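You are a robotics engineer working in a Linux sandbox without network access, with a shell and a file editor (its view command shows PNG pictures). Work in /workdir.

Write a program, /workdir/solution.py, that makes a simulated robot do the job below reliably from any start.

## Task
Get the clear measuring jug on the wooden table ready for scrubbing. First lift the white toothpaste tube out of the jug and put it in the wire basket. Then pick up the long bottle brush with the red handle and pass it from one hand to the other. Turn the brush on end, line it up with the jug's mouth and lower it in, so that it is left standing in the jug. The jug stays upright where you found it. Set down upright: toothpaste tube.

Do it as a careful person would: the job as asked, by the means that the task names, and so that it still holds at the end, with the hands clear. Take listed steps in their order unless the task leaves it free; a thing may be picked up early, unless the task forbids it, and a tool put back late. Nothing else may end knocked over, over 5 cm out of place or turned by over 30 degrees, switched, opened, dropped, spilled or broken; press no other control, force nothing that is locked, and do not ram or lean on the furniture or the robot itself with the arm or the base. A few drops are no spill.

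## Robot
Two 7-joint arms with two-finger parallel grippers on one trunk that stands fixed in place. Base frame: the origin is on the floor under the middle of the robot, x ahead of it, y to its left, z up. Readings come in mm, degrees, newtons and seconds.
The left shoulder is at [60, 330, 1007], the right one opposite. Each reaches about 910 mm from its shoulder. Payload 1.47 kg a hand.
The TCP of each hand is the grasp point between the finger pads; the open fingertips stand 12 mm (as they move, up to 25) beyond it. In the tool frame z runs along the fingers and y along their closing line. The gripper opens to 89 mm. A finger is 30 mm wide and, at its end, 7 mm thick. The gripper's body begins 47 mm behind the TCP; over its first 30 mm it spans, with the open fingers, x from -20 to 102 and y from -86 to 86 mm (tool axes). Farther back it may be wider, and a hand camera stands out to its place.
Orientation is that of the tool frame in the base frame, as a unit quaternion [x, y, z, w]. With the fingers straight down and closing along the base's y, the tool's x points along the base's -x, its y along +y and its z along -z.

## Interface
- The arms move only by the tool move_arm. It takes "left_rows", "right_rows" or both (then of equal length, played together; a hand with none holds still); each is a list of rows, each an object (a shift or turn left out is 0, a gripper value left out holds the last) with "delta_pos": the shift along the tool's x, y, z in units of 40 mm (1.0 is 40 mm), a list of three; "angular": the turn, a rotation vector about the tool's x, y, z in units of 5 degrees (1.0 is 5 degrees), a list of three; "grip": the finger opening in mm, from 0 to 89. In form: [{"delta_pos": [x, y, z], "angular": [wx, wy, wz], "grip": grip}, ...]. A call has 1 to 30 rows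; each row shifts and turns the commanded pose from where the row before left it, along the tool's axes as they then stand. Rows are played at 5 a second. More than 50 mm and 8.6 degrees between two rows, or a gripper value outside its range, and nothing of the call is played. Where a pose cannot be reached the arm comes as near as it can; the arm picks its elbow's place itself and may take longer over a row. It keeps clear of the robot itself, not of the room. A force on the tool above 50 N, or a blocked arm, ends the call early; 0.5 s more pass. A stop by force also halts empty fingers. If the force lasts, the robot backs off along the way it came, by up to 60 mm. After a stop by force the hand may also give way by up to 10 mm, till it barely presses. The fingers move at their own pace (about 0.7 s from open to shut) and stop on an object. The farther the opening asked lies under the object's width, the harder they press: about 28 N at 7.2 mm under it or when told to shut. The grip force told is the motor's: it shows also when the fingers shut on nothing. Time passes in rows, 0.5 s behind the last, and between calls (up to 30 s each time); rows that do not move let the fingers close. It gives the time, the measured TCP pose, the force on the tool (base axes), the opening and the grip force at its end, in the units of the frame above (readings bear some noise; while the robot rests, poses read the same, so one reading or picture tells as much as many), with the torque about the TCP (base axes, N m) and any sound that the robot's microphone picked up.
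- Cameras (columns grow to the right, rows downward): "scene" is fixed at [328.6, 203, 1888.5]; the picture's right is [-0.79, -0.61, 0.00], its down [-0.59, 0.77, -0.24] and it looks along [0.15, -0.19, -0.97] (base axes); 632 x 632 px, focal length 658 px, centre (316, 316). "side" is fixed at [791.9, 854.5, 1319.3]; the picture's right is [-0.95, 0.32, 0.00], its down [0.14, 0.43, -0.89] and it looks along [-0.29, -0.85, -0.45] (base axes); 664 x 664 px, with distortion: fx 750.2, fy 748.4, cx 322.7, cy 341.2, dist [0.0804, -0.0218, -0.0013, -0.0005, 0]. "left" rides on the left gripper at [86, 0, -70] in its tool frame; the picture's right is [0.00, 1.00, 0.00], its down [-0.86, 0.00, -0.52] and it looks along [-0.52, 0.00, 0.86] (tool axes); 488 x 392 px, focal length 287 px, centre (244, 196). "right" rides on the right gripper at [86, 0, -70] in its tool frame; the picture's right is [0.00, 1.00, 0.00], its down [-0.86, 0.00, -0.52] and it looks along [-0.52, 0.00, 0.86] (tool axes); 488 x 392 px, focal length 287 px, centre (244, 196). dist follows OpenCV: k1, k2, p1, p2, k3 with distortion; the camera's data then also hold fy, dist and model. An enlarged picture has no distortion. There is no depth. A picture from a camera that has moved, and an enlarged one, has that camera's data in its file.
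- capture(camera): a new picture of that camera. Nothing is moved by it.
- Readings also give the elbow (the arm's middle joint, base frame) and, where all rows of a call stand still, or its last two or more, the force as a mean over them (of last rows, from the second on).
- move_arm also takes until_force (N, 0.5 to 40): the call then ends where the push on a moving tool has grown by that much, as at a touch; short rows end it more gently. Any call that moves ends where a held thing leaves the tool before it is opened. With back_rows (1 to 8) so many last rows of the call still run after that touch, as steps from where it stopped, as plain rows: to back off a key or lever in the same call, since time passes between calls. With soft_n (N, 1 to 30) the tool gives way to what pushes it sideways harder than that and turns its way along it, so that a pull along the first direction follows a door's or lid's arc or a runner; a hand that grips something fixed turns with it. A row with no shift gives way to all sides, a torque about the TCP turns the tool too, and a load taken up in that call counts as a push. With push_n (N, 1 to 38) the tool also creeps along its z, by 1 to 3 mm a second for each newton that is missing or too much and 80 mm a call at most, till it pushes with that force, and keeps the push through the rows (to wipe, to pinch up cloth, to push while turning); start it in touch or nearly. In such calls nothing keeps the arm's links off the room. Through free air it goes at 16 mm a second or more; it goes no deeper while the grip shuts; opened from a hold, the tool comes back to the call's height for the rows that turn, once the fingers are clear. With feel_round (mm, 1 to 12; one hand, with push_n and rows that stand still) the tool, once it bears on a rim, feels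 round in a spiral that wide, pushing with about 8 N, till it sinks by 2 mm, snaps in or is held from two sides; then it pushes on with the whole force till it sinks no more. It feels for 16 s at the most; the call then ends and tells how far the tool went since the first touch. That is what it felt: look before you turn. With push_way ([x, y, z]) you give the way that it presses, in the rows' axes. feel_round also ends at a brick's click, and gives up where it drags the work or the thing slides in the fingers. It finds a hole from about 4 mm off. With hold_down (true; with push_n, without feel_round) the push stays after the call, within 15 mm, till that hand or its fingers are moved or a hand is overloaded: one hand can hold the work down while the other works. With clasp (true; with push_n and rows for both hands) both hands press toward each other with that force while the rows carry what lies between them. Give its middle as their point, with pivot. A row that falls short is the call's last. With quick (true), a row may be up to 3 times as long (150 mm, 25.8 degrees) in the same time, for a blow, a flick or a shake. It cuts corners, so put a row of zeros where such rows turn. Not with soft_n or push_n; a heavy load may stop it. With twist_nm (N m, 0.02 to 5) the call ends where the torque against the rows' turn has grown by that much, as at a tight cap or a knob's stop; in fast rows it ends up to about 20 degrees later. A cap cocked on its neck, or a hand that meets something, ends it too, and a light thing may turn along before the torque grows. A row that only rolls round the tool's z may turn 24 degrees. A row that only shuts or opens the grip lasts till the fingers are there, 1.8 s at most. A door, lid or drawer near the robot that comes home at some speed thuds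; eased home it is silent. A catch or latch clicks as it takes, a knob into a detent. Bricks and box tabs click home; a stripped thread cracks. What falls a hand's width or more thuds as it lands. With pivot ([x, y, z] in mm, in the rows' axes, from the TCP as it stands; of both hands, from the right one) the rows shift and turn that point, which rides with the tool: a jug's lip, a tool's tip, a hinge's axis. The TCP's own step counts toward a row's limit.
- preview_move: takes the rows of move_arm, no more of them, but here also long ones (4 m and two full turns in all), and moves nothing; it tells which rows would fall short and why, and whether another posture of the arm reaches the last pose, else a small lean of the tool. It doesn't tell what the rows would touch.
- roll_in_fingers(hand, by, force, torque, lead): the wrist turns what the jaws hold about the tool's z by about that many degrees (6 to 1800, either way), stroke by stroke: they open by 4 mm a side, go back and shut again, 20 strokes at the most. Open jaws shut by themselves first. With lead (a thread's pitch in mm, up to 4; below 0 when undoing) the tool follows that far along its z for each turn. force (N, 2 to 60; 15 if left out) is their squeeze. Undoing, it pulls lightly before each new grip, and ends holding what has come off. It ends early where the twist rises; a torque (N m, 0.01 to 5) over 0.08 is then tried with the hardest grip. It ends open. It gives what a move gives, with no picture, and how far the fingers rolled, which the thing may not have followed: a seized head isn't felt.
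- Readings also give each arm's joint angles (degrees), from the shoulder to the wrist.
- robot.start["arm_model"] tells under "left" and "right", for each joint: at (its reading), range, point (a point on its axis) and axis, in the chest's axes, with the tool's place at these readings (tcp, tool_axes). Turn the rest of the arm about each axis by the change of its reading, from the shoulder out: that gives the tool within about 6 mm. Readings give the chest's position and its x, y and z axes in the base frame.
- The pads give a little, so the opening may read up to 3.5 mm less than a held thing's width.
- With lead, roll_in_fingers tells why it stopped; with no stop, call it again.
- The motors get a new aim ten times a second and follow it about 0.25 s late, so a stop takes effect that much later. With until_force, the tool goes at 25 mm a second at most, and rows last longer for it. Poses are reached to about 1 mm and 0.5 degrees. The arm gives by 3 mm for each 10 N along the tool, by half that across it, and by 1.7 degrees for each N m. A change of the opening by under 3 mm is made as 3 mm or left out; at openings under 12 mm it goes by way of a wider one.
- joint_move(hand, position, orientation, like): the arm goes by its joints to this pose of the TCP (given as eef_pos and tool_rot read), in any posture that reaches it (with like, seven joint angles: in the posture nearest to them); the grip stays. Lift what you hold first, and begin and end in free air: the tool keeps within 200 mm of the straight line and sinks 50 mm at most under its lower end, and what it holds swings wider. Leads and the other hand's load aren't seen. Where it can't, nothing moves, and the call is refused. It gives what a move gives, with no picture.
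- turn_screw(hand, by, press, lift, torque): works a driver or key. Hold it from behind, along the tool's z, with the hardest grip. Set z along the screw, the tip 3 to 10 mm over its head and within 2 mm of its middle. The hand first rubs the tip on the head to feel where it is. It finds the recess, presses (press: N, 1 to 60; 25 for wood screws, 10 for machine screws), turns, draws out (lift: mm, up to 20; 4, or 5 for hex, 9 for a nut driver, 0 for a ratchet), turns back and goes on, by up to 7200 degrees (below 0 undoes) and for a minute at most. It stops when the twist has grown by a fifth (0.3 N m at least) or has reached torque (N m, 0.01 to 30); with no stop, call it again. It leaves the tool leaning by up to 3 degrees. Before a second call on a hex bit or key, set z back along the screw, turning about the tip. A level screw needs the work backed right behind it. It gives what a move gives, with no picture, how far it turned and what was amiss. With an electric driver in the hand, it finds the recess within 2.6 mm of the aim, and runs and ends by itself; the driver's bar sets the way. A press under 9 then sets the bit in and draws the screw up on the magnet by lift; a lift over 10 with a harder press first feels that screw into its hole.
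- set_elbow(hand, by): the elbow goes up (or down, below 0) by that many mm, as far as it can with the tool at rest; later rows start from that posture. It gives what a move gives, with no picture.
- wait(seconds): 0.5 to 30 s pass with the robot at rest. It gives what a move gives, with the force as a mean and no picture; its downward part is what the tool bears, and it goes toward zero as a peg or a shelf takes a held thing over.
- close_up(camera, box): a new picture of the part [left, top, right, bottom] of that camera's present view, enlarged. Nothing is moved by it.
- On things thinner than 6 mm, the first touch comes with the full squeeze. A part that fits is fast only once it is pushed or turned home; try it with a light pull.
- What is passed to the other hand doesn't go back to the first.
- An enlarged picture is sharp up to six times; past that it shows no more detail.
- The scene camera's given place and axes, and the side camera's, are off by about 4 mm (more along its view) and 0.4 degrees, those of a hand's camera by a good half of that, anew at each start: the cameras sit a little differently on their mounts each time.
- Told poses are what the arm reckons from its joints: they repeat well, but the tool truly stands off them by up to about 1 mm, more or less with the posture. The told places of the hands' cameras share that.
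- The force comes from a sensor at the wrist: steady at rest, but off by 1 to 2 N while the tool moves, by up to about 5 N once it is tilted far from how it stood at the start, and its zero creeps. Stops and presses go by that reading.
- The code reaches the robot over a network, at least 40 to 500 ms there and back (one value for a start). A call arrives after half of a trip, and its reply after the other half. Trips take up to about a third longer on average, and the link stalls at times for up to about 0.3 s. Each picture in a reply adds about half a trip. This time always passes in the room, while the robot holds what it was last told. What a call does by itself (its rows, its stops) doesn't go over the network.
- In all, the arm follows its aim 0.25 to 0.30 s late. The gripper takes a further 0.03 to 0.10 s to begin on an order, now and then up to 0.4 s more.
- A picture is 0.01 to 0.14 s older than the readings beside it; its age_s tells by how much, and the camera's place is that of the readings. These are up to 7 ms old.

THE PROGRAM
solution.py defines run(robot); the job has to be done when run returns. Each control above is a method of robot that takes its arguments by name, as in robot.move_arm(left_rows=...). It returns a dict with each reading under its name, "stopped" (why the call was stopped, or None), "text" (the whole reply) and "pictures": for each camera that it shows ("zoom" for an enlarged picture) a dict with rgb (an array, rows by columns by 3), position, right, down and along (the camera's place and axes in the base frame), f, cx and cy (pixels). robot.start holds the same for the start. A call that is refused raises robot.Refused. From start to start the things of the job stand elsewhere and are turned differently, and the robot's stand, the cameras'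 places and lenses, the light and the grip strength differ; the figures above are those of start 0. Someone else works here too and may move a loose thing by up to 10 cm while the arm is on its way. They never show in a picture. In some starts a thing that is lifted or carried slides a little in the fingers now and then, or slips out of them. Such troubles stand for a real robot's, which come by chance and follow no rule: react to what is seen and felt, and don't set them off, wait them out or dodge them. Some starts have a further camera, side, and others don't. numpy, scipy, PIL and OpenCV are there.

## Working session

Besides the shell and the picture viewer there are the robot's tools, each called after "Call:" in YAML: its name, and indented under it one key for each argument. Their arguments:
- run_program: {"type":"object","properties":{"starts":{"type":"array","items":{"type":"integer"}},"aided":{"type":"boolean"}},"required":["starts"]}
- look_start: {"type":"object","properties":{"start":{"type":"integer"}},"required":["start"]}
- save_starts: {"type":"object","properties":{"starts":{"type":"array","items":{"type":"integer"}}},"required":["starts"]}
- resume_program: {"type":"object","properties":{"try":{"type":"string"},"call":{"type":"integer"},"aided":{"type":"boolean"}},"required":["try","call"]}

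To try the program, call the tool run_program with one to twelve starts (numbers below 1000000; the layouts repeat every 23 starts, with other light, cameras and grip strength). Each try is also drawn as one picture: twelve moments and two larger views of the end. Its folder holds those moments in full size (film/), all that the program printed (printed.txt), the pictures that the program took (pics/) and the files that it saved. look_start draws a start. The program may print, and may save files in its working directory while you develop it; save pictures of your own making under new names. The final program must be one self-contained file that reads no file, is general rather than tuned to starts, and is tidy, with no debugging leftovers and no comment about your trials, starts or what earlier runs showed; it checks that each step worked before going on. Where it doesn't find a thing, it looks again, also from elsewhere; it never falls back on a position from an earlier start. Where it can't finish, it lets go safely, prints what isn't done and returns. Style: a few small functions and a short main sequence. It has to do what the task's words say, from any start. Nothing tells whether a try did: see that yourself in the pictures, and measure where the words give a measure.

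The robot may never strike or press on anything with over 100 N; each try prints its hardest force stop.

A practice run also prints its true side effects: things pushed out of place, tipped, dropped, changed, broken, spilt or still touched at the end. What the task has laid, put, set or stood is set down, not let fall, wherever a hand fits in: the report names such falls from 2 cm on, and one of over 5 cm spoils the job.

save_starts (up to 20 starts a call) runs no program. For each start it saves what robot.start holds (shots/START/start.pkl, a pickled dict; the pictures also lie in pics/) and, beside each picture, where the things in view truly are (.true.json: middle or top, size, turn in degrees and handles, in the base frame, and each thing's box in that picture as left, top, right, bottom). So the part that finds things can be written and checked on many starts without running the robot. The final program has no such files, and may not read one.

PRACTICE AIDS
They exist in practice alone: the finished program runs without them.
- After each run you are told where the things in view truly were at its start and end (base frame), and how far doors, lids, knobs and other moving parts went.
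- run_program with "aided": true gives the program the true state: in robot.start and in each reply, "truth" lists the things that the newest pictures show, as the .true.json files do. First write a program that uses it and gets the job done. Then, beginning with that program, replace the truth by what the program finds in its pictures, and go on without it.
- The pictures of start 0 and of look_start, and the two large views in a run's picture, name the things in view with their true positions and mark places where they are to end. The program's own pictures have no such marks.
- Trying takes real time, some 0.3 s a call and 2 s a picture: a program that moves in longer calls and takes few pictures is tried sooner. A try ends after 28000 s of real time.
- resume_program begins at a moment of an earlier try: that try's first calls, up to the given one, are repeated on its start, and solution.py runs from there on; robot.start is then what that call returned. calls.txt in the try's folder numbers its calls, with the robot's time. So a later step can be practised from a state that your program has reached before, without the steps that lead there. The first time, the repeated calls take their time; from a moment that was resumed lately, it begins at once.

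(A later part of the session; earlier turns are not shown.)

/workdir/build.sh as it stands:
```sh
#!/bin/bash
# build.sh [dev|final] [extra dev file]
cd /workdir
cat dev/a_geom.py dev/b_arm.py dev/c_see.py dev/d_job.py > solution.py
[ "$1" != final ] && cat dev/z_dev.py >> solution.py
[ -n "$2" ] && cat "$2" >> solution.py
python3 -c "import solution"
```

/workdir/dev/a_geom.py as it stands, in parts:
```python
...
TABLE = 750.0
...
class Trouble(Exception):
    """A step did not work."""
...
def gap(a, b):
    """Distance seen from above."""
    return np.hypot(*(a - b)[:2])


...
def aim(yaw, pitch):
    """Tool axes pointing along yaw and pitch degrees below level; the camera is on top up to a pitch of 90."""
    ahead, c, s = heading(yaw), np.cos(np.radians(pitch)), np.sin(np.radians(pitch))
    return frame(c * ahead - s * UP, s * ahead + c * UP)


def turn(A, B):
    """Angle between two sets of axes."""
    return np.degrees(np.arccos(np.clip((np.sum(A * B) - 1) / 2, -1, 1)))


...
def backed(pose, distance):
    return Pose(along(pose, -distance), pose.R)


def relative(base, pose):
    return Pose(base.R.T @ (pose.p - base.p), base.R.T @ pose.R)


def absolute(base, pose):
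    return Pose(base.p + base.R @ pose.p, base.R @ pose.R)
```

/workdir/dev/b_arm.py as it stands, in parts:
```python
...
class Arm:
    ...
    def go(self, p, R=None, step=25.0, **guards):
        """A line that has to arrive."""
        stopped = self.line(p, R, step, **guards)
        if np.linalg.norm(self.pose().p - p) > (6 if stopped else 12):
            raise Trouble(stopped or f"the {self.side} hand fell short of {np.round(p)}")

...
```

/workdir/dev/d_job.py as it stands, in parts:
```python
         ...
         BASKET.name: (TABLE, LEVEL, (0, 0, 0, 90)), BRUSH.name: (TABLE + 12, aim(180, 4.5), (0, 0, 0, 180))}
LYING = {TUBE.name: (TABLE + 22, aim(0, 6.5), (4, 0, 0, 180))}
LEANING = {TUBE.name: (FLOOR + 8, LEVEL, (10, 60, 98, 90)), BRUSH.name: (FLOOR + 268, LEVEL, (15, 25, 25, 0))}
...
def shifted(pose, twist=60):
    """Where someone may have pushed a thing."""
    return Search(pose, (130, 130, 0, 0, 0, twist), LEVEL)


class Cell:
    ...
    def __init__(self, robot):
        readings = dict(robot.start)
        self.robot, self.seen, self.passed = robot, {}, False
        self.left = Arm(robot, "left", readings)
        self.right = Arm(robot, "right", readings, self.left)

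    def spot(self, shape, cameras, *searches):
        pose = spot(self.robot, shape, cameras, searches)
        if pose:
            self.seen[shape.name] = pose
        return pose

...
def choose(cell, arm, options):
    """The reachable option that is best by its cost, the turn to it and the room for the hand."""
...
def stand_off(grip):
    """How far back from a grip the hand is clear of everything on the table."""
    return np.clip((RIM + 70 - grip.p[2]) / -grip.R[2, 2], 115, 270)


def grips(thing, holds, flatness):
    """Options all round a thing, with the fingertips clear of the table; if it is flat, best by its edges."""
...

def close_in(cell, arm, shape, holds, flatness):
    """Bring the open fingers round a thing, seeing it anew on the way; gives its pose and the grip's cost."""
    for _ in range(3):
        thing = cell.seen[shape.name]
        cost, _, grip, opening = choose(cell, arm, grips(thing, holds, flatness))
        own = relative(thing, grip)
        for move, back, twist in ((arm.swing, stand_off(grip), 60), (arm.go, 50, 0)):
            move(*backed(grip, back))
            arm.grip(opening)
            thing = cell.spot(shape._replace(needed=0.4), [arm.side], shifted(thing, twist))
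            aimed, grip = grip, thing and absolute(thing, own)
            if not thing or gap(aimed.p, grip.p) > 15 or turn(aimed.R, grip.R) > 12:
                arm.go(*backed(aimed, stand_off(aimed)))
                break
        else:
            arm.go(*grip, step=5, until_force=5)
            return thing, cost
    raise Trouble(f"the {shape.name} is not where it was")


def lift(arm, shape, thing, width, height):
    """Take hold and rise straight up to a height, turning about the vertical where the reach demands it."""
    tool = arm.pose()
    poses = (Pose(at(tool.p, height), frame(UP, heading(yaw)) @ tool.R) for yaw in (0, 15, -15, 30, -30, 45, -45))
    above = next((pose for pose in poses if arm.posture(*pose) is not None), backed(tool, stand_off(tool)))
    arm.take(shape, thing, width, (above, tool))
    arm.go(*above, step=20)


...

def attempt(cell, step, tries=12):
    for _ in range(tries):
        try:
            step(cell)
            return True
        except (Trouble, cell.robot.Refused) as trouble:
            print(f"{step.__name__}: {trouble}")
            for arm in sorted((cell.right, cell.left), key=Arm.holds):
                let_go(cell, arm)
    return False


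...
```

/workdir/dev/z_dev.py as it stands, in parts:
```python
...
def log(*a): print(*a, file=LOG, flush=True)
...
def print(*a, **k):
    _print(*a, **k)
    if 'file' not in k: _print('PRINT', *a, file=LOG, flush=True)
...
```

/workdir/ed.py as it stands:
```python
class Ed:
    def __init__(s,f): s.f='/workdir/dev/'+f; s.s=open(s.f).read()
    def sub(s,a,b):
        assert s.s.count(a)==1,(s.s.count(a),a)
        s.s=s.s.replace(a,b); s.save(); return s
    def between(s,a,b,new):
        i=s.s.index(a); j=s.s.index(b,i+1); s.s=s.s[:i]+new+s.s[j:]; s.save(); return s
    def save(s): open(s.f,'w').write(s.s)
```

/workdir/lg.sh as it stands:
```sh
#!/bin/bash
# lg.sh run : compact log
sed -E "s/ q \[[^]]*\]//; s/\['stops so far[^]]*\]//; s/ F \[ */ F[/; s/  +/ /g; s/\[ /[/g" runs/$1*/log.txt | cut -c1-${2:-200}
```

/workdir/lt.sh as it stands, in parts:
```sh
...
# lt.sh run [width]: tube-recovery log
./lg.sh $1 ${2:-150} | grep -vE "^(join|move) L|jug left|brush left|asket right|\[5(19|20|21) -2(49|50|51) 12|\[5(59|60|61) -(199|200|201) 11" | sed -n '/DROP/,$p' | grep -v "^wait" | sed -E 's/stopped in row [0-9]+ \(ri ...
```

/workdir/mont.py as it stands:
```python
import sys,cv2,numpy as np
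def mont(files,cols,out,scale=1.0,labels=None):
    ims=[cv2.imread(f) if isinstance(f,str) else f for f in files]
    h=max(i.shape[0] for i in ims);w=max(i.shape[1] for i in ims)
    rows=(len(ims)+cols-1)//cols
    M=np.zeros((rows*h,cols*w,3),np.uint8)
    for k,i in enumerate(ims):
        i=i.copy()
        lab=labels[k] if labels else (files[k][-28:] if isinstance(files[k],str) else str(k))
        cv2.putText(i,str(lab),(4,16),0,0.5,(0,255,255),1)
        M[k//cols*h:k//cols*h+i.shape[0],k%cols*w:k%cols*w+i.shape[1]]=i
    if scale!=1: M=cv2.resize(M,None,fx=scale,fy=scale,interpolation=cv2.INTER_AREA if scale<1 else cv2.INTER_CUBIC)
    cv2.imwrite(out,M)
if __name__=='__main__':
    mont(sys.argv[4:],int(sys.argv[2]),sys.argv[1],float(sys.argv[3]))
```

```bash
cd /workdir; ./lg.sh 031_start123 140 | grep -vE "^(join|move) L|jug left|brush left|asket right|\[5(19|20|21) -2(49|50|51) 12|\[5(59|60|61) -(199|200|201) 11|^wait" | sed -E 's/stopped in row [0-9]+ \(right hand\): the force.*/TOUCH/; s/ out-?[0-9]+//; s/ F\[[^]]*\]//' | head -90
```

```text
join R t19 [640 -46 1100] y26 p45 op 88.9 0.1 
SPOT#3 tube left+right t22 0.77/0.42/0.78/0.87 ok p [729 1 754] tilt 0 (true 0) err [-1 -1 0] 2deg
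CHOSE cost 25 room 2 [729. 1. 904.] z [81.9 2.3 -57.4] x [57.3 1.6 81.9] 0.8s
join R t30 [636 -2 971] y1 p35 op 88.9 0.1 
move R t32 [636 -2 970] y2 p35 op 72.2 0.0 
SPOT#4 tube right t32 0.86/0.88 ok p [732 3 754] tilt 0 (true 0) err [2 1 0] 0deg
move R t34 [690 4 932] y-0 p35 op 72.2 0.1 
SPOT#5 tube right t34 0.67/0.68 ok p [731 5 754] tilt 0 (true 0) err [1 3 0] 0deg
move R t38 [730 6 904] y-0 p35 op 72.2 0.2 
move R t40 [730 5 905] y-0 p34 op 55.8 17.0 
move R t43 [731 6 1092] y0 p35 op 55.8 17.0 
SPOT#6 tube left t43 0.70/0.70 ok p [728 6 945] tilt 3 (true 1) err [-6 2 4] 3deg
CHOSE cost 16 room 24 [551. -260. 900.] z [77.7 11. -61.9] x [61.3 8.7 78.5] 1.0s
join R t49 [551 -261 1088] y8 p38 op 55.8 17.5 
SPOT#7 asket left+right t51 0.39/0.39/0.41 ok p [507 -267 750] tilt 0 (true 0) err [1 -1 0] 0deg
SPOT#8 tube left t51 0.82/0.84 ok p [538 -262 922] tilt 4 (true 2) err [-4 0 -9] 4deg
move R t63 [550 -260 983] y8 p38 op 48.8 0.1 stopped in row 27 (right hand): the held thing left the tool; the comm
PRINT move_tube: the toothpaste tube slipped out of the right hand
move R t64 [550 -260 984] y8 p38 op 71.8 0.0 
move R t66 [495 -269 1026] y8 p38 op 71.8 0.1 
join R t88 [586 -255 1100] y9 p70 op 71.8 0.2 
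SPOT#12 tube left+right t91 0.46/0.94/0.97 ok p [598 -257 777] tilt 96 (true 97) err [1 0 2] 0deg
CHOSE cost 101 room 16 [528. -257. 779.] z [2.6 0. -100. ] x [-100. -1. -2.6] 0.2s
join R t99 [523 -257 970] y-7 p88 op 71.8 0.0 
move R t100 [523 -257 970] y-7 p88 op 57.7 0.1 
SPOT#13 tube right t100 0.74/0.77 ok p [608 -256 777] tilt 96 (true 97) err [11 0 2] 0deg
move R t103 [537 -257 830] y17 p89 op 57.7 0.0 
SPOT#14 tube right t103 0.70/0.70 ok p [599 -255 777] tilt 96 (true 97) err [2 1 2] 0deg
move R t107 [529 -256 780] y-8 p88 op 57.7 0.0 
move R t109 [529 -256 780] y-12 p88 op 44.9 27.6 
move R t111 [528 -256 905] y-4 p89 op 0.0 22.4 stopped in row 7 (right hand): the held thing left the tool; the comm
PRINT move_tube: the toothpaste tube slipped out of the right hand
move R t112 [528 -256 905] y-4 p89 op 44.5 0.1 
move R t114 [528 -256 1001] y-4 p89 op 44.5 0.0 
join R t139 [648 -248 1100] y8 p70 op 44.5 0.0 
SPOT#18 tube left+right t142 0.42/0.87/0.91 ok p [584 -253 772] tilt 96 (true 97) err [-1 -2 -3] 0deg
CHOSE cost 106 room 12 [511. -245. 782.] z [19.8 -2.4 -98. ] x [97.3 -11.6 19.9] 0.1s
join R t148 [473 -240 970] y-7 p78 op 44.5 0.0 
move R t149 [473 -240 970] y-7 p79 op 57.7 0.1 
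SPOT#19 tube right t149 0.93/0.95 ok p [588 -249 772] tilt 96 (true 97) err [3 2 -3] 0deg
move R t152 [506 -240 831] y-7 p78 op 57.7 0.0 
SPOT#20 tube right t152 0.79/0.79 ok p [586 -250 772] tilt 96 (true 97) err [0 1 -3] 0deg
move R t156 [513 -242 780] y-7 p78 op 57.7 0.1 
move R t158 [513 -242 781] y-7 p78 op 45.2 28.2 
move R t159 [513 -242 870] y-6 p78 op 0.0 22.0 stopped in row 5 (right hand): the held thing left the tool; the com
PRINT move_tube: the toothpaste tube slipped out of the right hand
move R t161 [513 -242 870] y-6 p78 op 44.9 0.0 
move R t163 [512 -243 1000] y-6 p78 op 45.2 0.0 
join R t185 [635 -243 1099] y9 p70 op 44.9 0.0 
SPOT#24 tube left+right t188 0.47/0.90/0.92 ok p [580 -250 780] tilt 96 (true 97) err [2 1 5] 0deg
CHOSE cost 106 room 15 [509. -242. 782.] z [19.8 -2.3 -98. ] x [97.3 -11.4 19.9] 0.2s
join R t194 [470 -237 970] y-6 p79 op 45.2 0.0 
move R t195 [471 -237 970] y-6 p79 op 58.1 0.2 
SPOT#25 tube right t195 0.94/0.95 ok p [582 -250 780] tilt 96 (true 97) err [4 1 5] 0deg
move R t198 [502 -240 830] y-7 p78 op 58.1 0.1 
SPOT#26 tube right t198 0.95/0.95 ok p [581 -251 780] tilt 96 (true 97) err [3 0 5] 0deg
move R t202 [511 -242 782] y-7 p78 op 58.1 0.1 
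move R t204 [511 -242 782] y-7 p78 op 44.1 27.3 
move R t207 [512 -242 1012] y-7 p78 op 44.1 27.8 
CHOSE cost 194 room 58 [580. 128. 790.] z [4.4 8. -99.6] x [48.6 86.9 9.1] 0.8s
join R t214 [580 128 1000] y61 p85 op 44.1 27.5 
move R t216 [580 127 840] y60 p85 op 44.1 27.6 
move R t222 [579 126 783] y60 p85 op 44.1 27.6 TOUCH
move R t224 [580 126 779] y60 p85 op 44.1 28.1 TOUCH
move R t227 [579 126 776] y61 p85 op 44.1 27.7 TOUCH
move R t230 [579 126 776] y58 p85 op 72.2 0.0 
move R t234 [580 125 999] y58 p85 op 72.2 0.1 
join R t238 [539 120 1099] y43 p45 op 72.2 0.0 
SPOT#27 tube left+right t241 0.39/0.90/0.96 ok p [610 187 780] tilt 96 (true 97) err [-2 4 9] 0deg
CHOSE cost 28 room 74 [578. 141. 791.] z [47.7 37.6 -79.4] x [-30.4 -77.8 -55.1] 0.2s
join R t249 [470 56 970] y38 p53 op 72.2 0.0 
move R t250 [471 56 970] y38 p53 op 58.1 0.0 
SPOT#28 tube right t250 0.44/0.51 ok p [479 262 780] tilt 96 (true 97) err [-100 69 9] 0deg WRONG
move R t252 [470 56 969] y38 p53 op 58.1 0.1 
CHOSE cost 24 room 73 [472. 187. 783.] z [4.6 47.5 -87.9] x [-8.6 -87.5 -47.7] 0.3s
join R t255 [462 86 970] y85 p61 op 58.1 0.0 
SPOT#29 tube right t255 0.49/0.51 ok p [490 264 780] tilt 96 (true 97) err [-101 73 9] 0deg WRONG
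move R t258 [467 168 827] y76 p62 op 58.1 0.2 
SPOT#30 tube right t258 0.31/0.32 NONE p [491 302 780] tilt 96 (true 97) err [-101 111 9] 0deg
move R t261 [445 93 970] y75 p61 op 58.1 0.0 
CHOSE cost 24 room 83 [471. 191. 783.] z [11.9 46.2 -87.9] x [-21.9 -85.1 -47.7] 0.2s
SPOT#31 tube right t261 0.47/0.50 ok p [490 267 780] tilt 96 (true 97) err [-99 75 9] 0deg WRONG
move R t265 [468 170 828] y77 p61 op 58.1 0.1 
SPOT#32 tube right t265 0.29/0.30 NONE p [481 324 780] tilt 96 (true 97) err [-108 132 9] 0deg
move R t268 [451 93 970] y77 p62 op 58.1 0.0 
PRINT move_tube: the toothpaste tube is not where it was
move R t269 [451 93 970] y77 p62 op 72.2 0.1 
move R t271 [451 93 1000] y77 p62 op 72.2 0.0 
join R t294 [430 186 1099] y54 p45 op 72.2 0.1 
SPOT#36 tube left+right t296 0.33/0.53/0.58/0.62 NONE p [610 187 780] tilt 96 (true 97) err [-4 6 10] 0deg
```

```bash
cd /workdir && cat rv.py
```

```text
import sys,time,pickle,glob
exec(open('dev/a_geom.py').read()+open('dev/c_see.py').read())
from mont import mont
np.set_printoptions(precision=1,suppress=True,linewidth=200)
SH={s.name:s for s in (TUBE,JUG,BASKET,BRUSH)}
I=np.eye(3)
def records(run):
    out=pickle.load(open(f'{run}/records.pkl','rb'))
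    for i,r in enumerate(out):
        r['id']=f"{run.split('/')[-1]}#{i}"
        old='searches' not in r
        for k in ('guess','est','true'):
            if r.get(k) is not None:
                p,R=r[k]
                if old and r['shape']=='brush': R=R@np.array([[0,0,-1],[0,1,0],[1,0,0.]])
                r[k]=Pose(p,R)
        r['searches']=[Search(r['guess'],r['span'],r['axes'])] if old else [Search(Pose(*g),s,a) for g,s,a in r['searches']]
    return out
def pic(shot):
    p=dict(shot[2]);p['rgb']=cv2.imdecode(p['rgb'],1)
    for k in ('position','right','down','along'): p[k]=np.array(p[k],float)
    return p
def pics(r,camera,kind='capture'):
    c=[s for s in r['shots'] if s[1]==camera and (s[0]==kind or kind=='last')]
    return pic(c[-1]) if c else None
def overlay(shape,picture,pose,scale=1,im=None):
    if im is None: im=cv2.resize(picture['rgb'][:,:,::-1].copy(),None,fx=scale,fy=scale,interpolation=cv2.INTER_CUBIC)
    if pose is None: return im
    p,R=pose;sight=p-picture['position'];x,y,z=R.T;a=unit(np.cross(z,sight))
    V=lens(picture)@np.column_stack([x,y*np.sign(y@a),z,a,np.cross(z,a),sight])
    for g in shape.marks:
        u=g.inner@V.T
        for a in u[u[:,2]>1]: cv2.circle(im,tuple(int(round(v)) for v in np.clip((a[:2]/a[2]+0.5)*scale-0.5,-99,9999)),1,(0,255,0),-1)
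    return im
def small(im): return cv2.resize(im,None,fx=392/im.shape[0],fy=392/im.shape[0],interpolation=cv2.INTER_AREA) if im.shape[0]>392 else im
def show(recs,cols=4,scale=0.85,which='est',last=False):
    ims,labs=[],[]
    for r in recs:
        for s in (r['shots'][-len(r['cameras']):] if last else r['shots']):
            ims.append(small(overlay(SH[r['shape']],pic(s),r.get(which))));labs.append('%s %s %.2f'%(r['id'],s[1],r['score']))
    mont(ims,cols,'v/a.png',scale,labs)
def tilt(pose): return np.degrees(np.arccos(np.clip(pose.R[2,2],-1,1)))
def two(shape,r,cams,search):
    a,sa=fit(shape,[pics(r,c) for c in cams],search)
    b,sb=fit(shape,[pics(r,c,'last') for c in cams],Search(a,np.minimum(search.span,10),search.axes))
    return a,sa,b,sb
if __name__=='__main__':
    R=records(sys.argv[1]);show([R[int(i)] for i in sys.argv[2:]])
```

```bash
cd /workdir && ./lg.sh 031_start123 140 | grep -E "SPOT.* tube" | sed -n '19,34p' | cut -c1-130; python3 rv.py runs/031_start123 27 28 29 36
```

```text
SPOT#31 tube right t261 0.47/0.50 ok p [490 267 780] tilt 96 (true 97) err [-99 75 9] 0deg WRONG
SPOT#32 tube right t265 0.29/0.30 NONE p [481 324 780] tilt 96 (true 97) err [-108 132 9] 0deg
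SPOT#36 tube left+right t296 0.33/0.53/0.58/0.62 NONE p [610 187 780] tilt 96 (true 97) err [-4 6 10] 0deg
SPOT#37 tube left+right t307 0.39/0.42/0.46/0.51 NONE p [614 -179 771] tilt 84 (true 97) err [-39 -294 18] 0deg
SPOT#38 tube left+right t322 0.31/0.89/0.93 ok p [610 187 779] tilt 96 (true 97) err [-1 4 9] 0deg
SPOT#39 tube right t332 0.44/0.48 ok p [479 263 779] tilt 96 (true 97) err [-100 70 9] 0deg WRONG
SPOT#40 tube right t336 0.52/0.52 ok p [490 266 779] tilt 96 (true 97) err [-101 74 9] 0deg WRONG
SPOT#41 tube right t340 0.33/0.33 NONE p [489 326 779] tilt 96 (true 97) err [-102 134 9] 0deg
SPOT#42 tube right t343 0.52/0.52 ok p [490 266 779] tilt 96 (true 97) err [-100 75 9] 0deg WRONG
SPOT#43 tube right t346 0.30/0.32 NONE p [487 321 779] tilt 96 (true 97) err [-103 129 9] 0deg
SPOT#47 tube left+right t380 0.32/0.55/0.59/0.62 NONE p [612 188 772] tilt 96 (true 97) err [0 5 2] 0deg
SPOT#48 tube left+right t390 0.36/0.45/0.47/0.43 NONE p [590 -102 771] tilt 96 (true 97) err [18 -296 1] 0deg
SPOT#49 tube left+right t404 0.31/0.89/0.93 ok p [611 182 773] tilt 96 (true 97) err [-1 -1 3] 0deg
SPOT#50 tube right t413 0.52/0.53 ok p [482 270 773] tilt 96 (true 97) err [-98 77 3] 0deg WRONG
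SPOT#51 tube right t418 0.56/0.58 ok p [494 270 773] tilt 96 (true 97) err [-99 79 3] 0deg WRONG
SPOT#52 tube right t421 0.33/0.33 NONE p [548 263 773] tilt 96 (true 97) err [-45 72 3] 0deg
```

View /workdir/v/a.png

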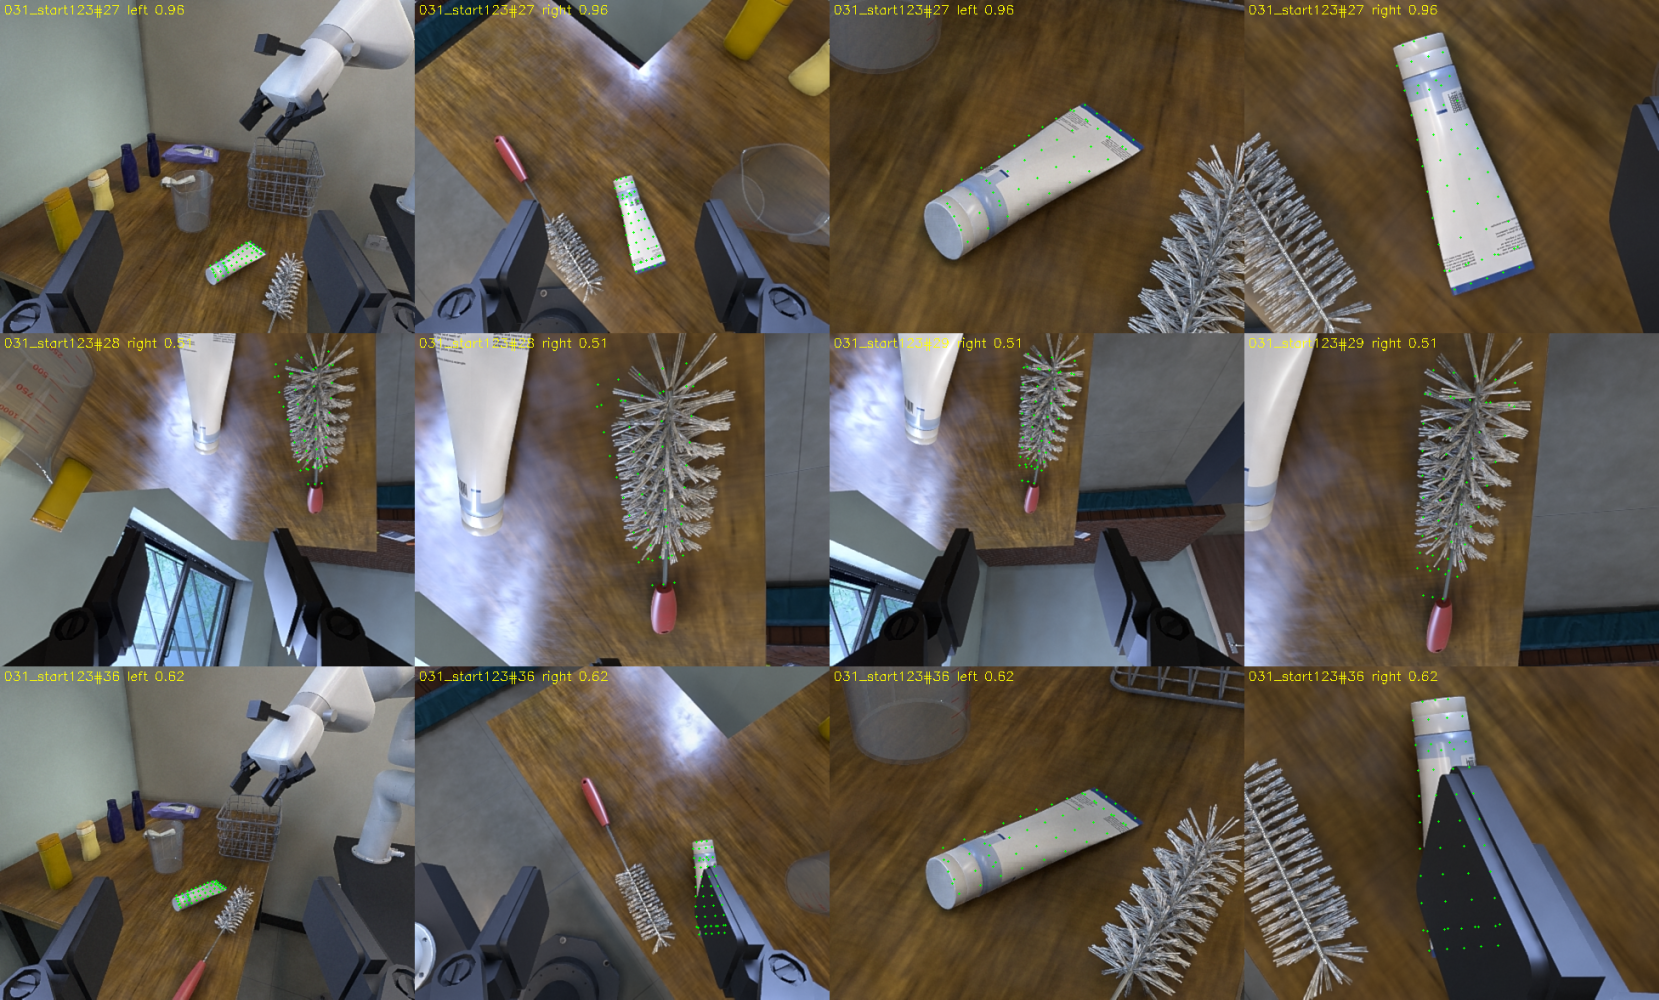

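```bash
cd /workdir && python3 - <<'EOF'
from ed import Ed
d=Ed('d_job.py')
d.between('def close_in','def lift(arm','''def close_in(cell, arm, shape, holds, flatness):
    """Bring the open fingers round a thing, checking on the way that it is still there; gives its pose and the
    grip's cost. Glare can hide a thing from one side, so a check is overruled by a new search that finds it there."""
    thing = cell.seen[shape.name]
    confirmed = cell.doubted is not None and gap(cell.doubted.p, thing.p) < 15
    cost, _, grip, opening = choose(cell, arm, grips(thing, holds, flatness))
    own, cell.doubted = relative(thing, grip), None
    for move, back, twist in ((arm.swing, stand_off(grip), 60), (arm.go, 50, 0)):
        move(*backed(grip, back))
        arm.grip(opening)
        seen = spot(cell.robot, shape._replace(needed=0.4), [arm.side], [shifted(thing, twist)])
        if seen and gap(absolute(seen, own).p, grip.p) < 15 and turn(seen.R, thing.R) < 12:
            thing, grip = seen, absolute(seen, own)
        elif not confirmed:
            arm.go(*backed(grip, stand_off(grip)))
            cell.doubted = thing
            raise Trouble(f"the {shape.name} was not seen where it had been")
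    arm.go(*grip, step=5, until_force=5)
    return thing, cost


''')
d.sub('self.robot, self.seen, self.passed = robot, {}, False','self.robot, self.seen, self.doubted, self.passed = robot, {}, None, False')
d.sub('(TABLE + 22, aim(0, 6.5), (4, 0, 0, 180))','(TABLE + 22, aim(0, 6.5), (0, 0, 0, 180))')
d.sub('tries=12','tries=20')
EOF
./build.sh dev; grep -h "SPOT" runs/0{27,29,30,31}_*/log.txt | grep -E " (tube right|brush (left|right)) " | grep -oE "err \[[^]]*\] [0-9]+deg" | wc -l; for f in runs/0{27,31}_*/log.txt; do echo $f $(grep -c CHOSE $f); done | awk '{printf "%s ", $2}'
```

```text
618
7 5 3 5 3 16 5 3 4 3 33 4 3 3 4 3 13 3 3 
```

```bash
cd /workdir && cat > t22.py <<'EOF'
import glob,re,numpy as np,collections
S=collections.defaultdict(list); F=collections.defaultdict(list)
for f in sorted(glob.glob('runs/02[3-9]_*/log.txt')+glob.glob('runs/03*/log.txt')):
    if '029_start109' in f or '030_start116' in f: continue
    k=0; prev=None
    for l in open(f):
        if l.startswith('CHOSE'): k=2; continue
        m=re.match(r'SPOT#\d+ +(\w+) (\S+) t\d+ (\S+) (ok|NONE) p \[([^]]*)\].*err \[([^]]*)\] (\d+)deg(.*)',l)
        if not m: continue
        n,c,sc,ok,p,e,a,rest=m.groups(); sc=float(sc.split('/')[-1]); e=np.linalg.norm(np.array(e.split(),float)[:2]); a=int(a)
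        if k and n in('tube','brush') and c in ('left','right') and not (n=='tube' and c=='left') and 'stale' not in rest:
            S[n,3-k,e<20].append(sc)
            if k==2 and prev: F[n].append(prev)
            k-=1
        else: k=0; prev=(round(e),a,c) if ok=='ok' and n in ('tube','brush') and 'stale' not in rest else None
for k in sorted(S): print(k,len(S[k]),np.percentile(S[k],[0,5,25,50,95,100]).round(2))
for n in F: print(n,len(F[n]),'finder errs >9mm or >8deg:',[x for x in F[n] if x[0]>9 or x[1]>8])
EOF
python3 t22.py
```

```text
('brush', 1, np.True_) 62 [0.57 0.63 0.72 0.74 0.78 0.81]
('brush', 2, np.False_) 1 [0.35 0.35 0.35 0.35 0.35 0.35]
('brush', 2, np.True_) 53 [0.32 0.47 0.6  0.68 0.73 0.73]
('tube', 1, np.False_) 25 [0.44 0.45 0.51 0.52 0.58 0.58]
('tube', 1, np.True_) 123 [0.45 0.59 0.84 0.87 0.99 1.  ]
('tube', 2, np.False_) 14 [0.27 0.27 0.3  0.32 0.4  0.45]
('tube', 2, np.True_) 115 [0.49 0.53 0.68 0.71 0.91 0.97]
tube 148 finder errs >9mm or >8deg: []
brush 62 finder errs >9mm or >8deg: [(14, 5, 'scene'), (14, 5, 'scene'), (5, 10, 'left+right'), (5, 10, 'left+right'), (5, 10, 'left+right')]
```

Call:
run_program:
  starts: [123,129,109,111,112,4,12,14]
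  aided: true

```text
start 123: the program ran to its end; ended at 189 s after 112 calls; force stops 0; side effects: none; picture: runs/032_start123/film.png
truly, at the start (base frame, mm): toothpaste tube middle [730.0, 2.0, 836.0], turned -90.0 degrees; basket top [506.0, -266.0, 755.0], turned 94.0 degrees; bottle brush middle [475.0, 255.0, 782.0], turned -100.0 degrees; measuring jug middle [730.0, -13.0, 822.0], turned -90.0 degrees; wire basket middle [506.0, -266.0, 825.0], turned 94.0 degrees
truly, at the end (base frame, mm): toothpaste tube middle [538.0, -264.0, 837.0], turned -82.0 degrees; basket top [506.0, -266.0, 755.0], turned 94.0 degrees; bottle brush middle [730.0, 12.0, 915.0], turned -66.0 degrees; measuring jug middle [730.0, -13.0, 822.0], turned -90.0 degrees; wire basket middle [506.0, -266.0, 825.0], turned 94.0 degrees; yellow bottle lid middle [994.0, 197.0, 907.0], turned to -0.0 degrees (shut 0.0, open 150.0)
truly, parts that move: yellow bottle lid turns from 0 (shut) to 150 (open) degrees: -0 at the start, -0 to -0 on the way, -0 at the end; navy bottle lid turns from 0 (shut) to 150 (open) degrees: -0 at the start, -0 to -0 on the way, -0 at the end; navy bottle lid turns from 0 (shut) to 150 (open) degrees: -0 at the start, -0 to -0 on the way, -0 at the end; cream bottle lid turns from 0 (shut) to 150 (open) degrees: -0 at the start, -0 to -0 on the way, -0 at the end; navy bottle lid turns from 0 (shut) to 150 (open) degrees: -0 at the start, -0 to -0 on the way, -0 at the end
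move_brush: the brush was not seen where it had been
Done.

start 129: the program ran to its end; ended at 154 s after 93 calls; force stops 0; side effects: none; picture: runs/032_start129/film.png
truly, at the start (base frame, mm): toothpaste tube middle [730.0, 93.0, 836.0], turned -90.0 degrees; basket top [653.0, -263.0, 755.0], turned 93.0 degrees; bottle brush middle [560.0, 198.0, 782.0], turned 85.0 degrees; measuring jug middle [730.0, 78.0, 822.0], turned -90.0 degrees
truly, at the end (base frame, mm): toothpaste tube middle [703.0, -260.0, 837.0], turned -83.0 degrees; basket top [653.0, -263.0, 755.0], turned 93.0 degrees; bottle brush middle [720.0, 106.0, 915.0], turned -63.0 degrees; measuring jug middle [730.0, 78.0, 822.0], turned -90.0 degrees; wire basket middle [653.0, -263.0, 825.0], turned 93.0 degrees; yellow bottle lid middle [994.0, 289.0, 907.0], turned to -0.0 degrees (shut 0.0, open 150.0)
truly, parts that move: navy bottle lid turns from 0 (shut) to 150 (open) degrees: -0 at the start, -0 to -0 on the way, -0 at the end; navy bottle lid turns from 0 (shut) to 150 (open) degrees: -0 at the start, -0 to -0 on the way, -0 at the end; cream bottle lid turns from 0 (shut) to 150 (open) degrees: -0 at the start, -0 to -0 on the way, -0 at the end; yellow bottle lid turns from 0 (shut) to 150 (open) degrees: -0 at the start, -0 to -0 on the way, -0 at the end; navy bottle lid turns from 0 (shut) to 150 (open) degrees: -0 at the start, -0 to -0 on the way, -0 at the end
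Done.

start 109: the program ran to its end; ended at 447 s after 300 calls; force stops 0; side effects: none; picture: runs/032_start109/film.png
truly, at the start (base frame, mm): toothpaste tube middle [780.0, -13.0, 836.0], turned -90.0 degrees; basket top [650.0, -402.0, 755.0], turned 8.0 degrees; bottle brush middle [677.0, 269.0, 782.0], turned 27.0 degrees; measuring jug middle [780.0, -28.0, 822.0], turned -90.0 degrees
truly, at the end (base frame, mm): toothpaste tube middle [643.0, -402.0, 837.0], turned 84.0 degrees; basket top [649.0, -402.0, 755.0], turned 8.0 degrees; bottle brush middle [776.0, -1.0, 915.0], turned -67.0 degrees; measuring jug middle [780.0, -28.0, 822.0], turned -90.0 degrees; wire basket middle [649.0, -402.0, 825.0], turned 8.0 degrees; yellow bottle lid middle [1044.0, 182.0, 907.0], turned to -0.0 degrees (shut 0.0, open 150.0)
truly, parts that move: navy bottle lid turns from 0 (shut) to 150 (open) degrees: -0 at the start, -0 to -0 on the way, -0 at the end; navy bottle lid turns from 0 (shut) to 150 (open) degrees: -0 at the start, -0 to -0 on the way, -0 at the end; cream bottle lid turns from 0 (shut) to 150 (open) degrees: -0 at the start, -0 to -0 on the way, -0 at the end; yellow bottle lid turns from 0 (shut) to 150 (open) degrees: -0 at the start, -0 to -0 on the way, -0 at the end; navy bottle lid turns from 0 (shut) to 150 (open) degrees: -0 at the start, -0 to -0 on the way, -0 at the end
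move_tube: the toothpaste tube slipped out of the right hand
move_tube: the toothpaste tube slipped out of the right hand
move_tube: the toothpaste tube was not seen where it had been
move_tube: the toothpaste tube was not seen where it had been
Done.

start 111: the program ran to its end; ended at 792 s after 658 calls; force stops 0; side effects: bottle brush on the floor; picture: runs/032_start111/film.png
truly, at the start (base frame, mm): toothpaste tube middle [730.0, 132.0, 836.0], turned -90.0 degrees; basket top [558.0, -243.0, 755.0], turned -135.0 degrees; bottle brush middle [507.0, 210.0, 782.0], turned 78.0 degrees; measuring jug middle [730.0, 117.0, 822.0], turned -90.0 degrees
truly, at the end (base frame, mm): toothpaste tube middle [565.0, -253.0, 837.0], turned -82.0 degrees; basket top [558.0, -243.0, 755.0], turned -135.0 degrees; bottle brush middle [381.0, -58.0, 14.0], turned -59.0 degrees; measuring jug middle [730.0, 117.0, 822.0], turned -90.0 degrees; wire basket middle [558.0, -243.0, 825.0], turned -135.0 degrees
truly, parts that move: navy bottle lid turns from 0 (shut) to 150 (open) degrees: -0 at the start, -0 to -0 on the way, -0 at the end; navy bottle lid turns from 0 (shut) to 150 (open) degrees: -0 at the start, -0 to -0 on the way, -0 at the end; cream bottle lid turns from 0 (shut) to 150 (open) degrees: -0 at the start, -0 to -0 on the way, -0 at the end; yellow bottle lid turns from 0 (shut) to 150 (open) degrees: -0 at the start, -0 to -0 on the way, -0 at the end; navy bottle lid turns from 0 (shut) to 150 (open) degrees: -0 at the start, -0 to -0 on the way, -0 at the end
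move_brush: the brush slipped out of the left hand
move_brush: the brush was not found
move_brush: the brush was not found
move_brush: the brush was not found
move_brush: the brush was not found
move_brush: the brush was not found
move_brush: the brush was not found
move_brush: the brush was not found
move_brush: the brush was not found
move_brush: the brush was not found
move_brush: the brush was not found
move_brush: the brush was not found
move_brush: the brush was not found
move_brush: the brush was not found
move_brush: the brush was not found
move_brush: the brush was not found
move_brush: the brush was not found
move_brush: the brush was not found
move_brush: the brush was not found
move_brush: the brush was not found
Not done: the brush is not standing in the jug.

start 112: the program ran to its end; ended at 1623 s after 1066 calls; force stops 0; side effects: toothpaste tube tipped; picture: runs/032_start112/film.png
truly, at the start (base frame, mm): toothpaste tube middle [780.0, 26.0, 836.0], turned -90.0 degrees; basket top [582.0, -309.0, 755.0], turned 15.0 degrees; bottle brush middle [612.0, 358.0, 782.0], turned 82.0 degrees; measuring jug middle [780.0, 11.0, 822.0], turned -90.0 degrees
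truly, at the end (base frame, mm): toothpaste tube middle [467.0, 7.0, 761.0], turned 102.0 degrees; basket top [582.0, -309.0, 755.0], turned 15.0 degrees; bottle brush middle [612.0, 358.0, 782.0], turned 82.0 degrees; measuring jug middle [780.0, 11.0, 822.0], turned -90.0 degrees; wire basket middle [582.0, -309.0, 825.0], turned 15.0 degrees
truly, parts that move: navy bottle lid turns from 0 (shut) to 150 (open) degrees: -0 at the start, -0 to -0 on the way, -0 at the end; navy bottle lid turns from 0 (shut) to 150 (open) degrees: -0 at the start, -0 to -0 on the way, -0 at the end; cream bottle lid turns from 0 (shut) to 150 (open) degrees: -0 at the start, -0 to -0 on the way, -0 at the end; yellow bottle lid turns from 0 (shut) to 150 (open) degrees: -0 at the start, -0 to -0 on the way, -0 at the end; navy bottle lid turns from 0 (shut) to 150 (open) degrees: -0 at the start, -0 to -0 on the way, -0 at the end
move_tube: the toothpaste tube slipped out of the right hand
move_tube: the toothpaste tube was not found
move_tube: the toothpaste tube was not found
move_tube: the toothpaste tube was not found
move_tube: the toothpaste tube was not found
move_tube: the toothpaste tube was not found
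move_tube: the toothpaste tube was not found
move_tube: the toothpaste tube was not found
move_tube: the toothpaste tube was not found
move_tube: the toothpaste tube was not found
move_tube: the toothpaste tube was not found
move_tube: the toothpaste tube was not found
move_tube: the toothpaste tube was not found
move_tube: the toothpaste tube was not found
move_tube: the toothpaste tube was not found
move_tube: the toothpaste tube was not found
move_tube: the toothpaste tube was not found
move_tube: the toothpaste tube was not found
move_tube: the toothpaste tube was not found
move_tube: the toothpaste tube was not found
Not done: the tube is not standing in the basket, and the brush is not in the jug.

start 4: the program ran to its end; ended at 316 s after 218 calls; force stops 0; side effects: none; picture: runs/032_start4/film.png
truly, at the start (base frame, mm): toothpaste tube middle [780.0, 93.0, 836.0], turned -90.0 degrees; basket top [593.0, -296.0, 755.0], turned -160.0 degrees; bottle brush middle [557.0, 207.0, 782.0], turned 100.0 degrees; measuring jug middle [780.0, 78.0, 822.0], turned -90.0 degrees; wire basket middle [593.0, -296.0, 825.0], turned -160.0 degrees
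truly, at the end (base frame, mm): toothpaste tube middle [594.0, -294.0, 837.0], turned 94.0 degrees; basket top [592.0, -296.0, 755.0], turned -160.0 degrees; bottle brush middle [775.0, 96.0, 916.0], turned -61.0 degrees; measuring jug middle [780.0, 78.0, 822.0], turned -90.0 degrees; wire basket middle [592.0, -296.0, 825.0], turned -160.0 degrees; yellow bottle lid middle [1044.0, 289.0, 907.0], turned to -0.0 degrees (shut 0.0, open 150.0)
truly, parts that move: navy bottle lid turns from 0 (shut) to 150 (open) degrees: -0 at the start, -0 to -0 on the way, -0 at the end; navy bottle lid turns from 0 (shut) to 150 (open) degrees: -0 at the start, -0 to -0 on the way, -0 at the end; cream bottle lid turns from 0 (shut) to 150 (open) degrees: -0 at the start, -0 to -0 on the way, -0 at the end; yellow bottle lid turns from 0 (shut) to 150 (open) degrees: -0 at the start, -0 to -0 on the way, -0 at the end; navy bottle lid turns from 0 (shut) to 150 (open) degrees: -0 at the start, -0 to -0 on the way, -0 at the end
move_tube: the toothpaste tube slipped out of the right hand
move_tube: the toothpaste tube slipped out of the right hand
Done.

start 12: the program ran to its end; ended at 184 s after 97 calls; force stops 0; side effects: none; picture: runs/032_start12/film.png
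truly, at the start (base frame, mm): toothpaste tube middle [730.0, 93.0, 836.0], turned -90.0 degrees; basket top [572.0, -363.0, 755.0], turned -38.0 degrees; bottle brush middle [575.0, 143.0, 782.0], turned -88.0 degrees; measuring jug middle [730.0, 78.0, 822.0], turned -90.0 degrees
truly, at the end (base frame, mm): toothpaste tube middle [571.0, -353.0, 837.0], turned -94.0 degrees; basket top [572.0, -363.0, 755.0], turned -38.0 degrees; bottle brush middle [727.0, 93.0, 915.0], turned -59.0 degrees; measuring jug middle [730.0, 78.0, 822.0], turned -90.0 degrees; yellow bottle lid middle [994.0, 289.0, 907.0], turned to -0.0 degrees (shut 0.0, open 150.0)
truly, parts that move: navy bottle lid turns from 0 (shut) to 150 (open) degrees: -0 at the start, -0 to -0 on the way, -0 at the end; navy bottle lid turns from 0 (shut) to 150 (open) degrees: -0 at the start, -0 to -0 on the way, -0 at the end; cream bottle lid turns from 0 (shut) to 150 (open) degrees: -0 at the start, -0 to -0 on the way, -0 at the end; yellow bottle lid turns from 0 (shut) to 150 (open) degrees: -0 at the start, -0 to -0 on the way, -0 at the end; navy bottle lid turns from 0 (shut) to 150 (open) degrees: -0 at the start, -0 to -0 on the way, -0 at the end
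Done.

start 14: the program ran to its end; ended at 220 s after 164 calls; force stops 0; side effects: none; picture: runs/032_start14/film.png
truly, at the start (base frame, mm): toothpaste tube middle [730.0, 93.0, 836.0], turned -90.0 degrees; basket top [653.0, -263.0, 755.0], turned 93.0 degrees; bottle brush middle [560.0, 198.0, 782.0], turned 85.0 degrees; measuring jug middle [730.0, 78.0, 822.0], turned -90.0 degrees
truly, at the end (base frame, mm): toothpaste tube middle [698.0, -265.0, 837.0], turned -84.0 degrees; basket top [653.0, -263.0, 755.0], turned 93.0 degrees; bottle brush middle [733.0, 94.0, 915.0], turned -141.0 degrees; measuring jug middle [730.0, 78.0, 822.0], turned -90.0 degrees; wire basket middle [653.0, -263.0, 825.0], turned 93.0 degrees; yellow bottle lid middle [994.0, 289.0, 907.0], turned to -0.0 degrees (shut 0.0, open 150.0)
truly, parts that move: navy bottle lid turns from 0 (shut) to 150 (open) degrees: -0 at the start, -0 to -0 on the way, -0 at the end; navy bottle lid turns from 0 (shut) to 150 (open) degrees: -0 at the start, -0 to -0 on the way, -0 at the end; cream bottle lid turns from 0 (shut) to 150 (open) degrees: -0 at the start, -0 to -0 on the way, -0 at the end; yellow bottle lid turns from 0 (shut) to 150 (open) degrees: -0 at the start, -0 to -0 on the way, -0 at the end; navy bottle lid turns from 0 (shut) to 150 (open) degrees: -0 at the start, -0 to -0 on the way, -0 at the end
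move_tube: the tube has slid down in the fingers
move_brush: the brush was not seen where it had been
move_brush: the brush slipped out of the left hand
Done.
```

```bash
cd /workdir; cat > l2.sh <<'EOF'
#!/bin/bash
./lg.sh $1 ${2:-140} | grep -vE "jug left|asket right|\[5(19|20|21) -2(49|50|51) 12|\[5(59|60|61) -(199|200|201) 11|^wait" | sed -E 's/stopped in row [0-9]+ \(right hand\): the force.*/TOUCH/; s/ out-?[0-9]+//; s/ F\[[^]]*\]//'
EOF
chmod +x l2.sh; ./l2.sh 032_start111 | grep -B9 -A4 "slipped out"; echo; ./l2.sh 032_start112 | grep -v "^join L" | grep -B4 -A20 "slipped out"
```

```text
join L t75 [498 167 970] y77 p85 op 88.8 0.0 
move L t76 [498 167 970] y76 p86 op 34.0 0.0 
SPOT#12 brush left t76 0.75/0.75 ok p [483 103 762] tilt 94 (true 100) err [2 2 -1] 5deg
move L t78 [501 182 830] y76 p86 op 34.0 0.0 
SPOT#13 brush left t78 0.74/0.74 ok p [481 95 762] tilt 94 (true 100) err [0 -6 -1] 5deg
move L t82 [500 177 780] y76 p86 op 34.0 0.2 
move L t83 [500 176 780] y76 p86 op 3.2 22.3 
move L t86 [500 177 990] y76 p86 op 3.2 22.0 
join L t89 [564 166 1032] y-160 p70 op 0.0 19.9 stopped (left hand): the held thing left the tool; the commanded pose
PRINT move_brush: the brush slipped out of the left hand
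move R t91 [512 -213 1199] y15 p45 op 71.6 0.0 
move L t94 [564 166 1031] y-160 p70 op 45.2 0.2 
move L t95 [586 174 1097] y-160 p70 op 45.2 0.0 
join L t100 [430 470 1200] y-20 p50 op 45.2 0.1 

move R t38 [781 29 1092] y-0 p35 op 55.4 21.6 
SPOT#6 tube left t38 0.72/0.73 ok p [779 29 940] tilt 1 (true 2) err [-3 2 -3] 1deg
CHOSE cost 0 room 30 [586. -310. 906.] z [80.5 3.1 -59.2] x [59.2 2.3 80.6] 0.2s
join R t41 [634 -290 1103] y1 p36 op 49.3 0.1 stopped (right hand): the held thing left the tool; the commanded pose 
PRINT move_tube: the toothpaste tube slipped out of the right hand
move R t42 [634 -288 1100] y1 p36 op 72.0 0.1 
move R t44 [576 -292 1144] y1 p36 op 72.0 0.1 
move L t47 [658 362 1134] y-70 p-5 op 88.9 0.1 
SPOT#8 brush left t51 0.89/0.94 ok p [592 246 762] tilt 94 (true 100) err [-1 -1 -1] 5deg
join R t61 [679 -287 1099] y4 p70 op 72.0 0.0 
SPOT#10 tube left+right t64 0.47/0.90/0.94 ok p [605 -267 772] tilt 96 (true 97) err [-1 0 -3] 0deg
CHOSE cost 110 room 13 [587. -275. 790.] z [-26.8 20.9 -94.1] x [-95. -21.9 22.2] 0.3s
join R t70 [638 -315 970] y142 p70 op 72.0 0.1 
move R t72 [638 -315 970] y141 p70 op 58.0 0.0 
SPOT#11 tube right t72 0.64/0.64 ok p [607 -264 772] tilt 96 (true 97) err [1 3 -3] 0deg
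move R t74 [601 -283 837] y142 p70 op 58.0 0.1 
SPOT#12 tube right t74 0.58/0.58 ok p [606 -267 772] tilt 96 (true 97) err [-1 1 -3] 0deg
move R t77 [587 -274 790] y143 p70 op 58.0 0.0 
move R t79 [587 -275 790] y142 p70 op 38.2 27.7 
move R t81 [586 -275 968] y143 p70 op 37.1 25.6 
CHOSE cost 212 room 124 [558. 92. 800.] z [33.3 -32.1 -88.7] x [-4. -94.4 32.7] 1.7s
join R t88 [558 91 1000] y-44 p63 op 37.1 25.7 
move R t90 [557 93 849] y-44 p63 op 37.1 25.8 
move R t95 [558 93 786] y-44 p62 op 37.1 25.6 TOUCH
move R t97 [557 92 786] y-44 p63 op 72.4 0.0 
```

```bash
cd /workdir && ./l2.sh 032_start112 | grep -v "^join L" | grep -A42 "move R t97" | tail -42; grep -A1 "slipped out" runs/032_start111/log.txt | head -3 | cut -c1-300;  grep -B1 "slipped out" runs/032_start111/log.txt | cut -c90-400; grep -E "^(join|move) L t(86|89)" runs/032_start111/log.txt | cut -c1-130
```

```text
move R t101 [557 94 1000] y-44 p63 op 72.4 0.0 
join R t106 [486 44 1099] y41 p45 op 72.4 0.0 
SPOT#13 tube left+right t109 0.30/0.81/0.81/0.89 ok p [572 114 772] tilt 96 (true 97) err [-1 6 2] 0deg
CHOSE cost 31 room 38 [575. 17. 783.] z [-1. 35. -93.7] x [2.7 -93.6 -35. ] 0.2s
join R t116 [577 -53 970] y92 p70 op 72.4 0.0 
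SPOT#14 tube right t116 0.96/0.98 ok p [575 107 772] tilt 96 (true 97) err [0 -1 2] 0deg
move R t118 [577 -6 829] y91 p69 op 72.4 0.1 
SPOT#15 tube right t118 0.91/0.91 ok p [576 106 772] tilt 96 (true 97) err [1 -2 2] 0deg
move R t121 [577 8 783] y91 p70 op 72.4 0.1 
move R t123 [577 8 783] y91 p70 op 47.9 28.1 
move R t126 [576 7 1040] y91 p70 op 47.9 26.9 
CHOSE cost 19 room 52 [581. 8. 846.] z [81.5 52.8 -23.8] x [20. 13. 97.1] 0.8s
REFUSED joint_move right [581.3 7.9 1033.9] it found no way there; nothing moved
join R t126 [576 7 1040] y91 p70 op 47.9 26.9 
join R t129 [650 7 1034] y33 p48 op 47.2 25.3 
join R t131 [581 8 1033] y33 p14 op 47.2 25.3 
move R t133 [582 8 897] y33 p14 op 47.2 25.9 
move R t139 [581 8 830] y33 p14 op 47.2 25.5 TOUCH
move R t141 [581 8 828] y33 p14 op 47.2 25.1 TOUCH
move R t143 [581 8 827] y33 p14 op 47.2 24.6 TOUCH
move R t145 [581 8 827] y33 p13 op 46.8 24.8 TOUCH
move R t148 [581 8 827] y33 p13 op 72.0 0.1 
move R t151 [581 8 999] y33 p13 op 72.0 0.0 
join R t155 [516 -33 1099] y33 p45 op 72.0 0.0 
SPOT#16 tube left+right t156 0.38/0.97/0.99 ok p [668 67 772] tilt 96 (true 96) err [-2 1 2] 0deg
CHOSE cost 24 room 86 [601. 24. 783.] z [40.2 25.8 -87.9] x [-74. -47.4 -47.7] 0.2s
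join R t162 [516 -31 970] y32 p62 op 72.0 0.0 
move R t163 [516 -31 970] y32 p62 op 58.0 0.0 
SPOT#17 tube right t163 0.95/0.96 ok p [668 65 772] tilt 96 (true 96) err [-2 0 2] 0deg
move R t166 [581 10 827] y33 p61 op 58.0 0.1 
SPOT#18 tube right t166 0.60/0.60 ok p [670 66 772] tilt 96 (true 96) err [0 1 2] 0deg
move R t169 [603 23 783] y33 p61 op 58.0 0.1 
move R t171 [603 23 783] y33 p61 op 45.4 28.0 
move R t174 [603 23 1023] y33 p62 op 45.4 27.7 
CHOSE cost 19 room 53 [583. 9. 828.] z [77.8 50.4 -37.6] x [31.6 20.4 92.7] 1.0s
REFUSED joint_move right [583.2 9.1 1016.3] it found no way there; nothing moved
join R t174 [603 23 1023] y33 p62 op 45.4 27.7 
join R t176 [596 22 1117] y42 p60 op 0.0 22.2 stopped (right hand): the held thing left the tool; the commanded pose i
move R t177 [592 26 1113] y43 p61 op 44.6 0.0 
move R t179 [570 -2 1178] y42 p61 op 44.6 0.1 
join R t181 [563 -35 1215] y44 p55 op 44.6 0.1 stopped (right hand): the arm was blocked (forearm on something outsid
join R t182 [559 -32 1222] y44 p54 op 44.6 0.1 stopped (right hand): the arm was blocked; the commanded pose is now t
PRINT move_brush: the brush slipped out of the left hand
move R t90 [ 560 -200 1150] y15 p45 F [ 0.8  0.6 -0.2] op 71.6 0.1 q [  8 -22   6 129   5  28  -4] out141  ['heard: thud, thud']
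11 100 123] out0 stopped (left hand): the held thing left the tool; the commanded pose is now the ['heard: thud']

move L t86 [500 177 990] y76 p86 F [-0.1  0.2 -0.7] op 3.2 22.0 q [ 18  -1   3 114  -5  67 100] out0  
join L t89 [ 564  166 1032] y-160 p70 F [-0.2 -0.4 -0.5] op 0.0 19.9 q [ 13  26  -1  71  11 100 123] out0 stopped (left hand): the
```

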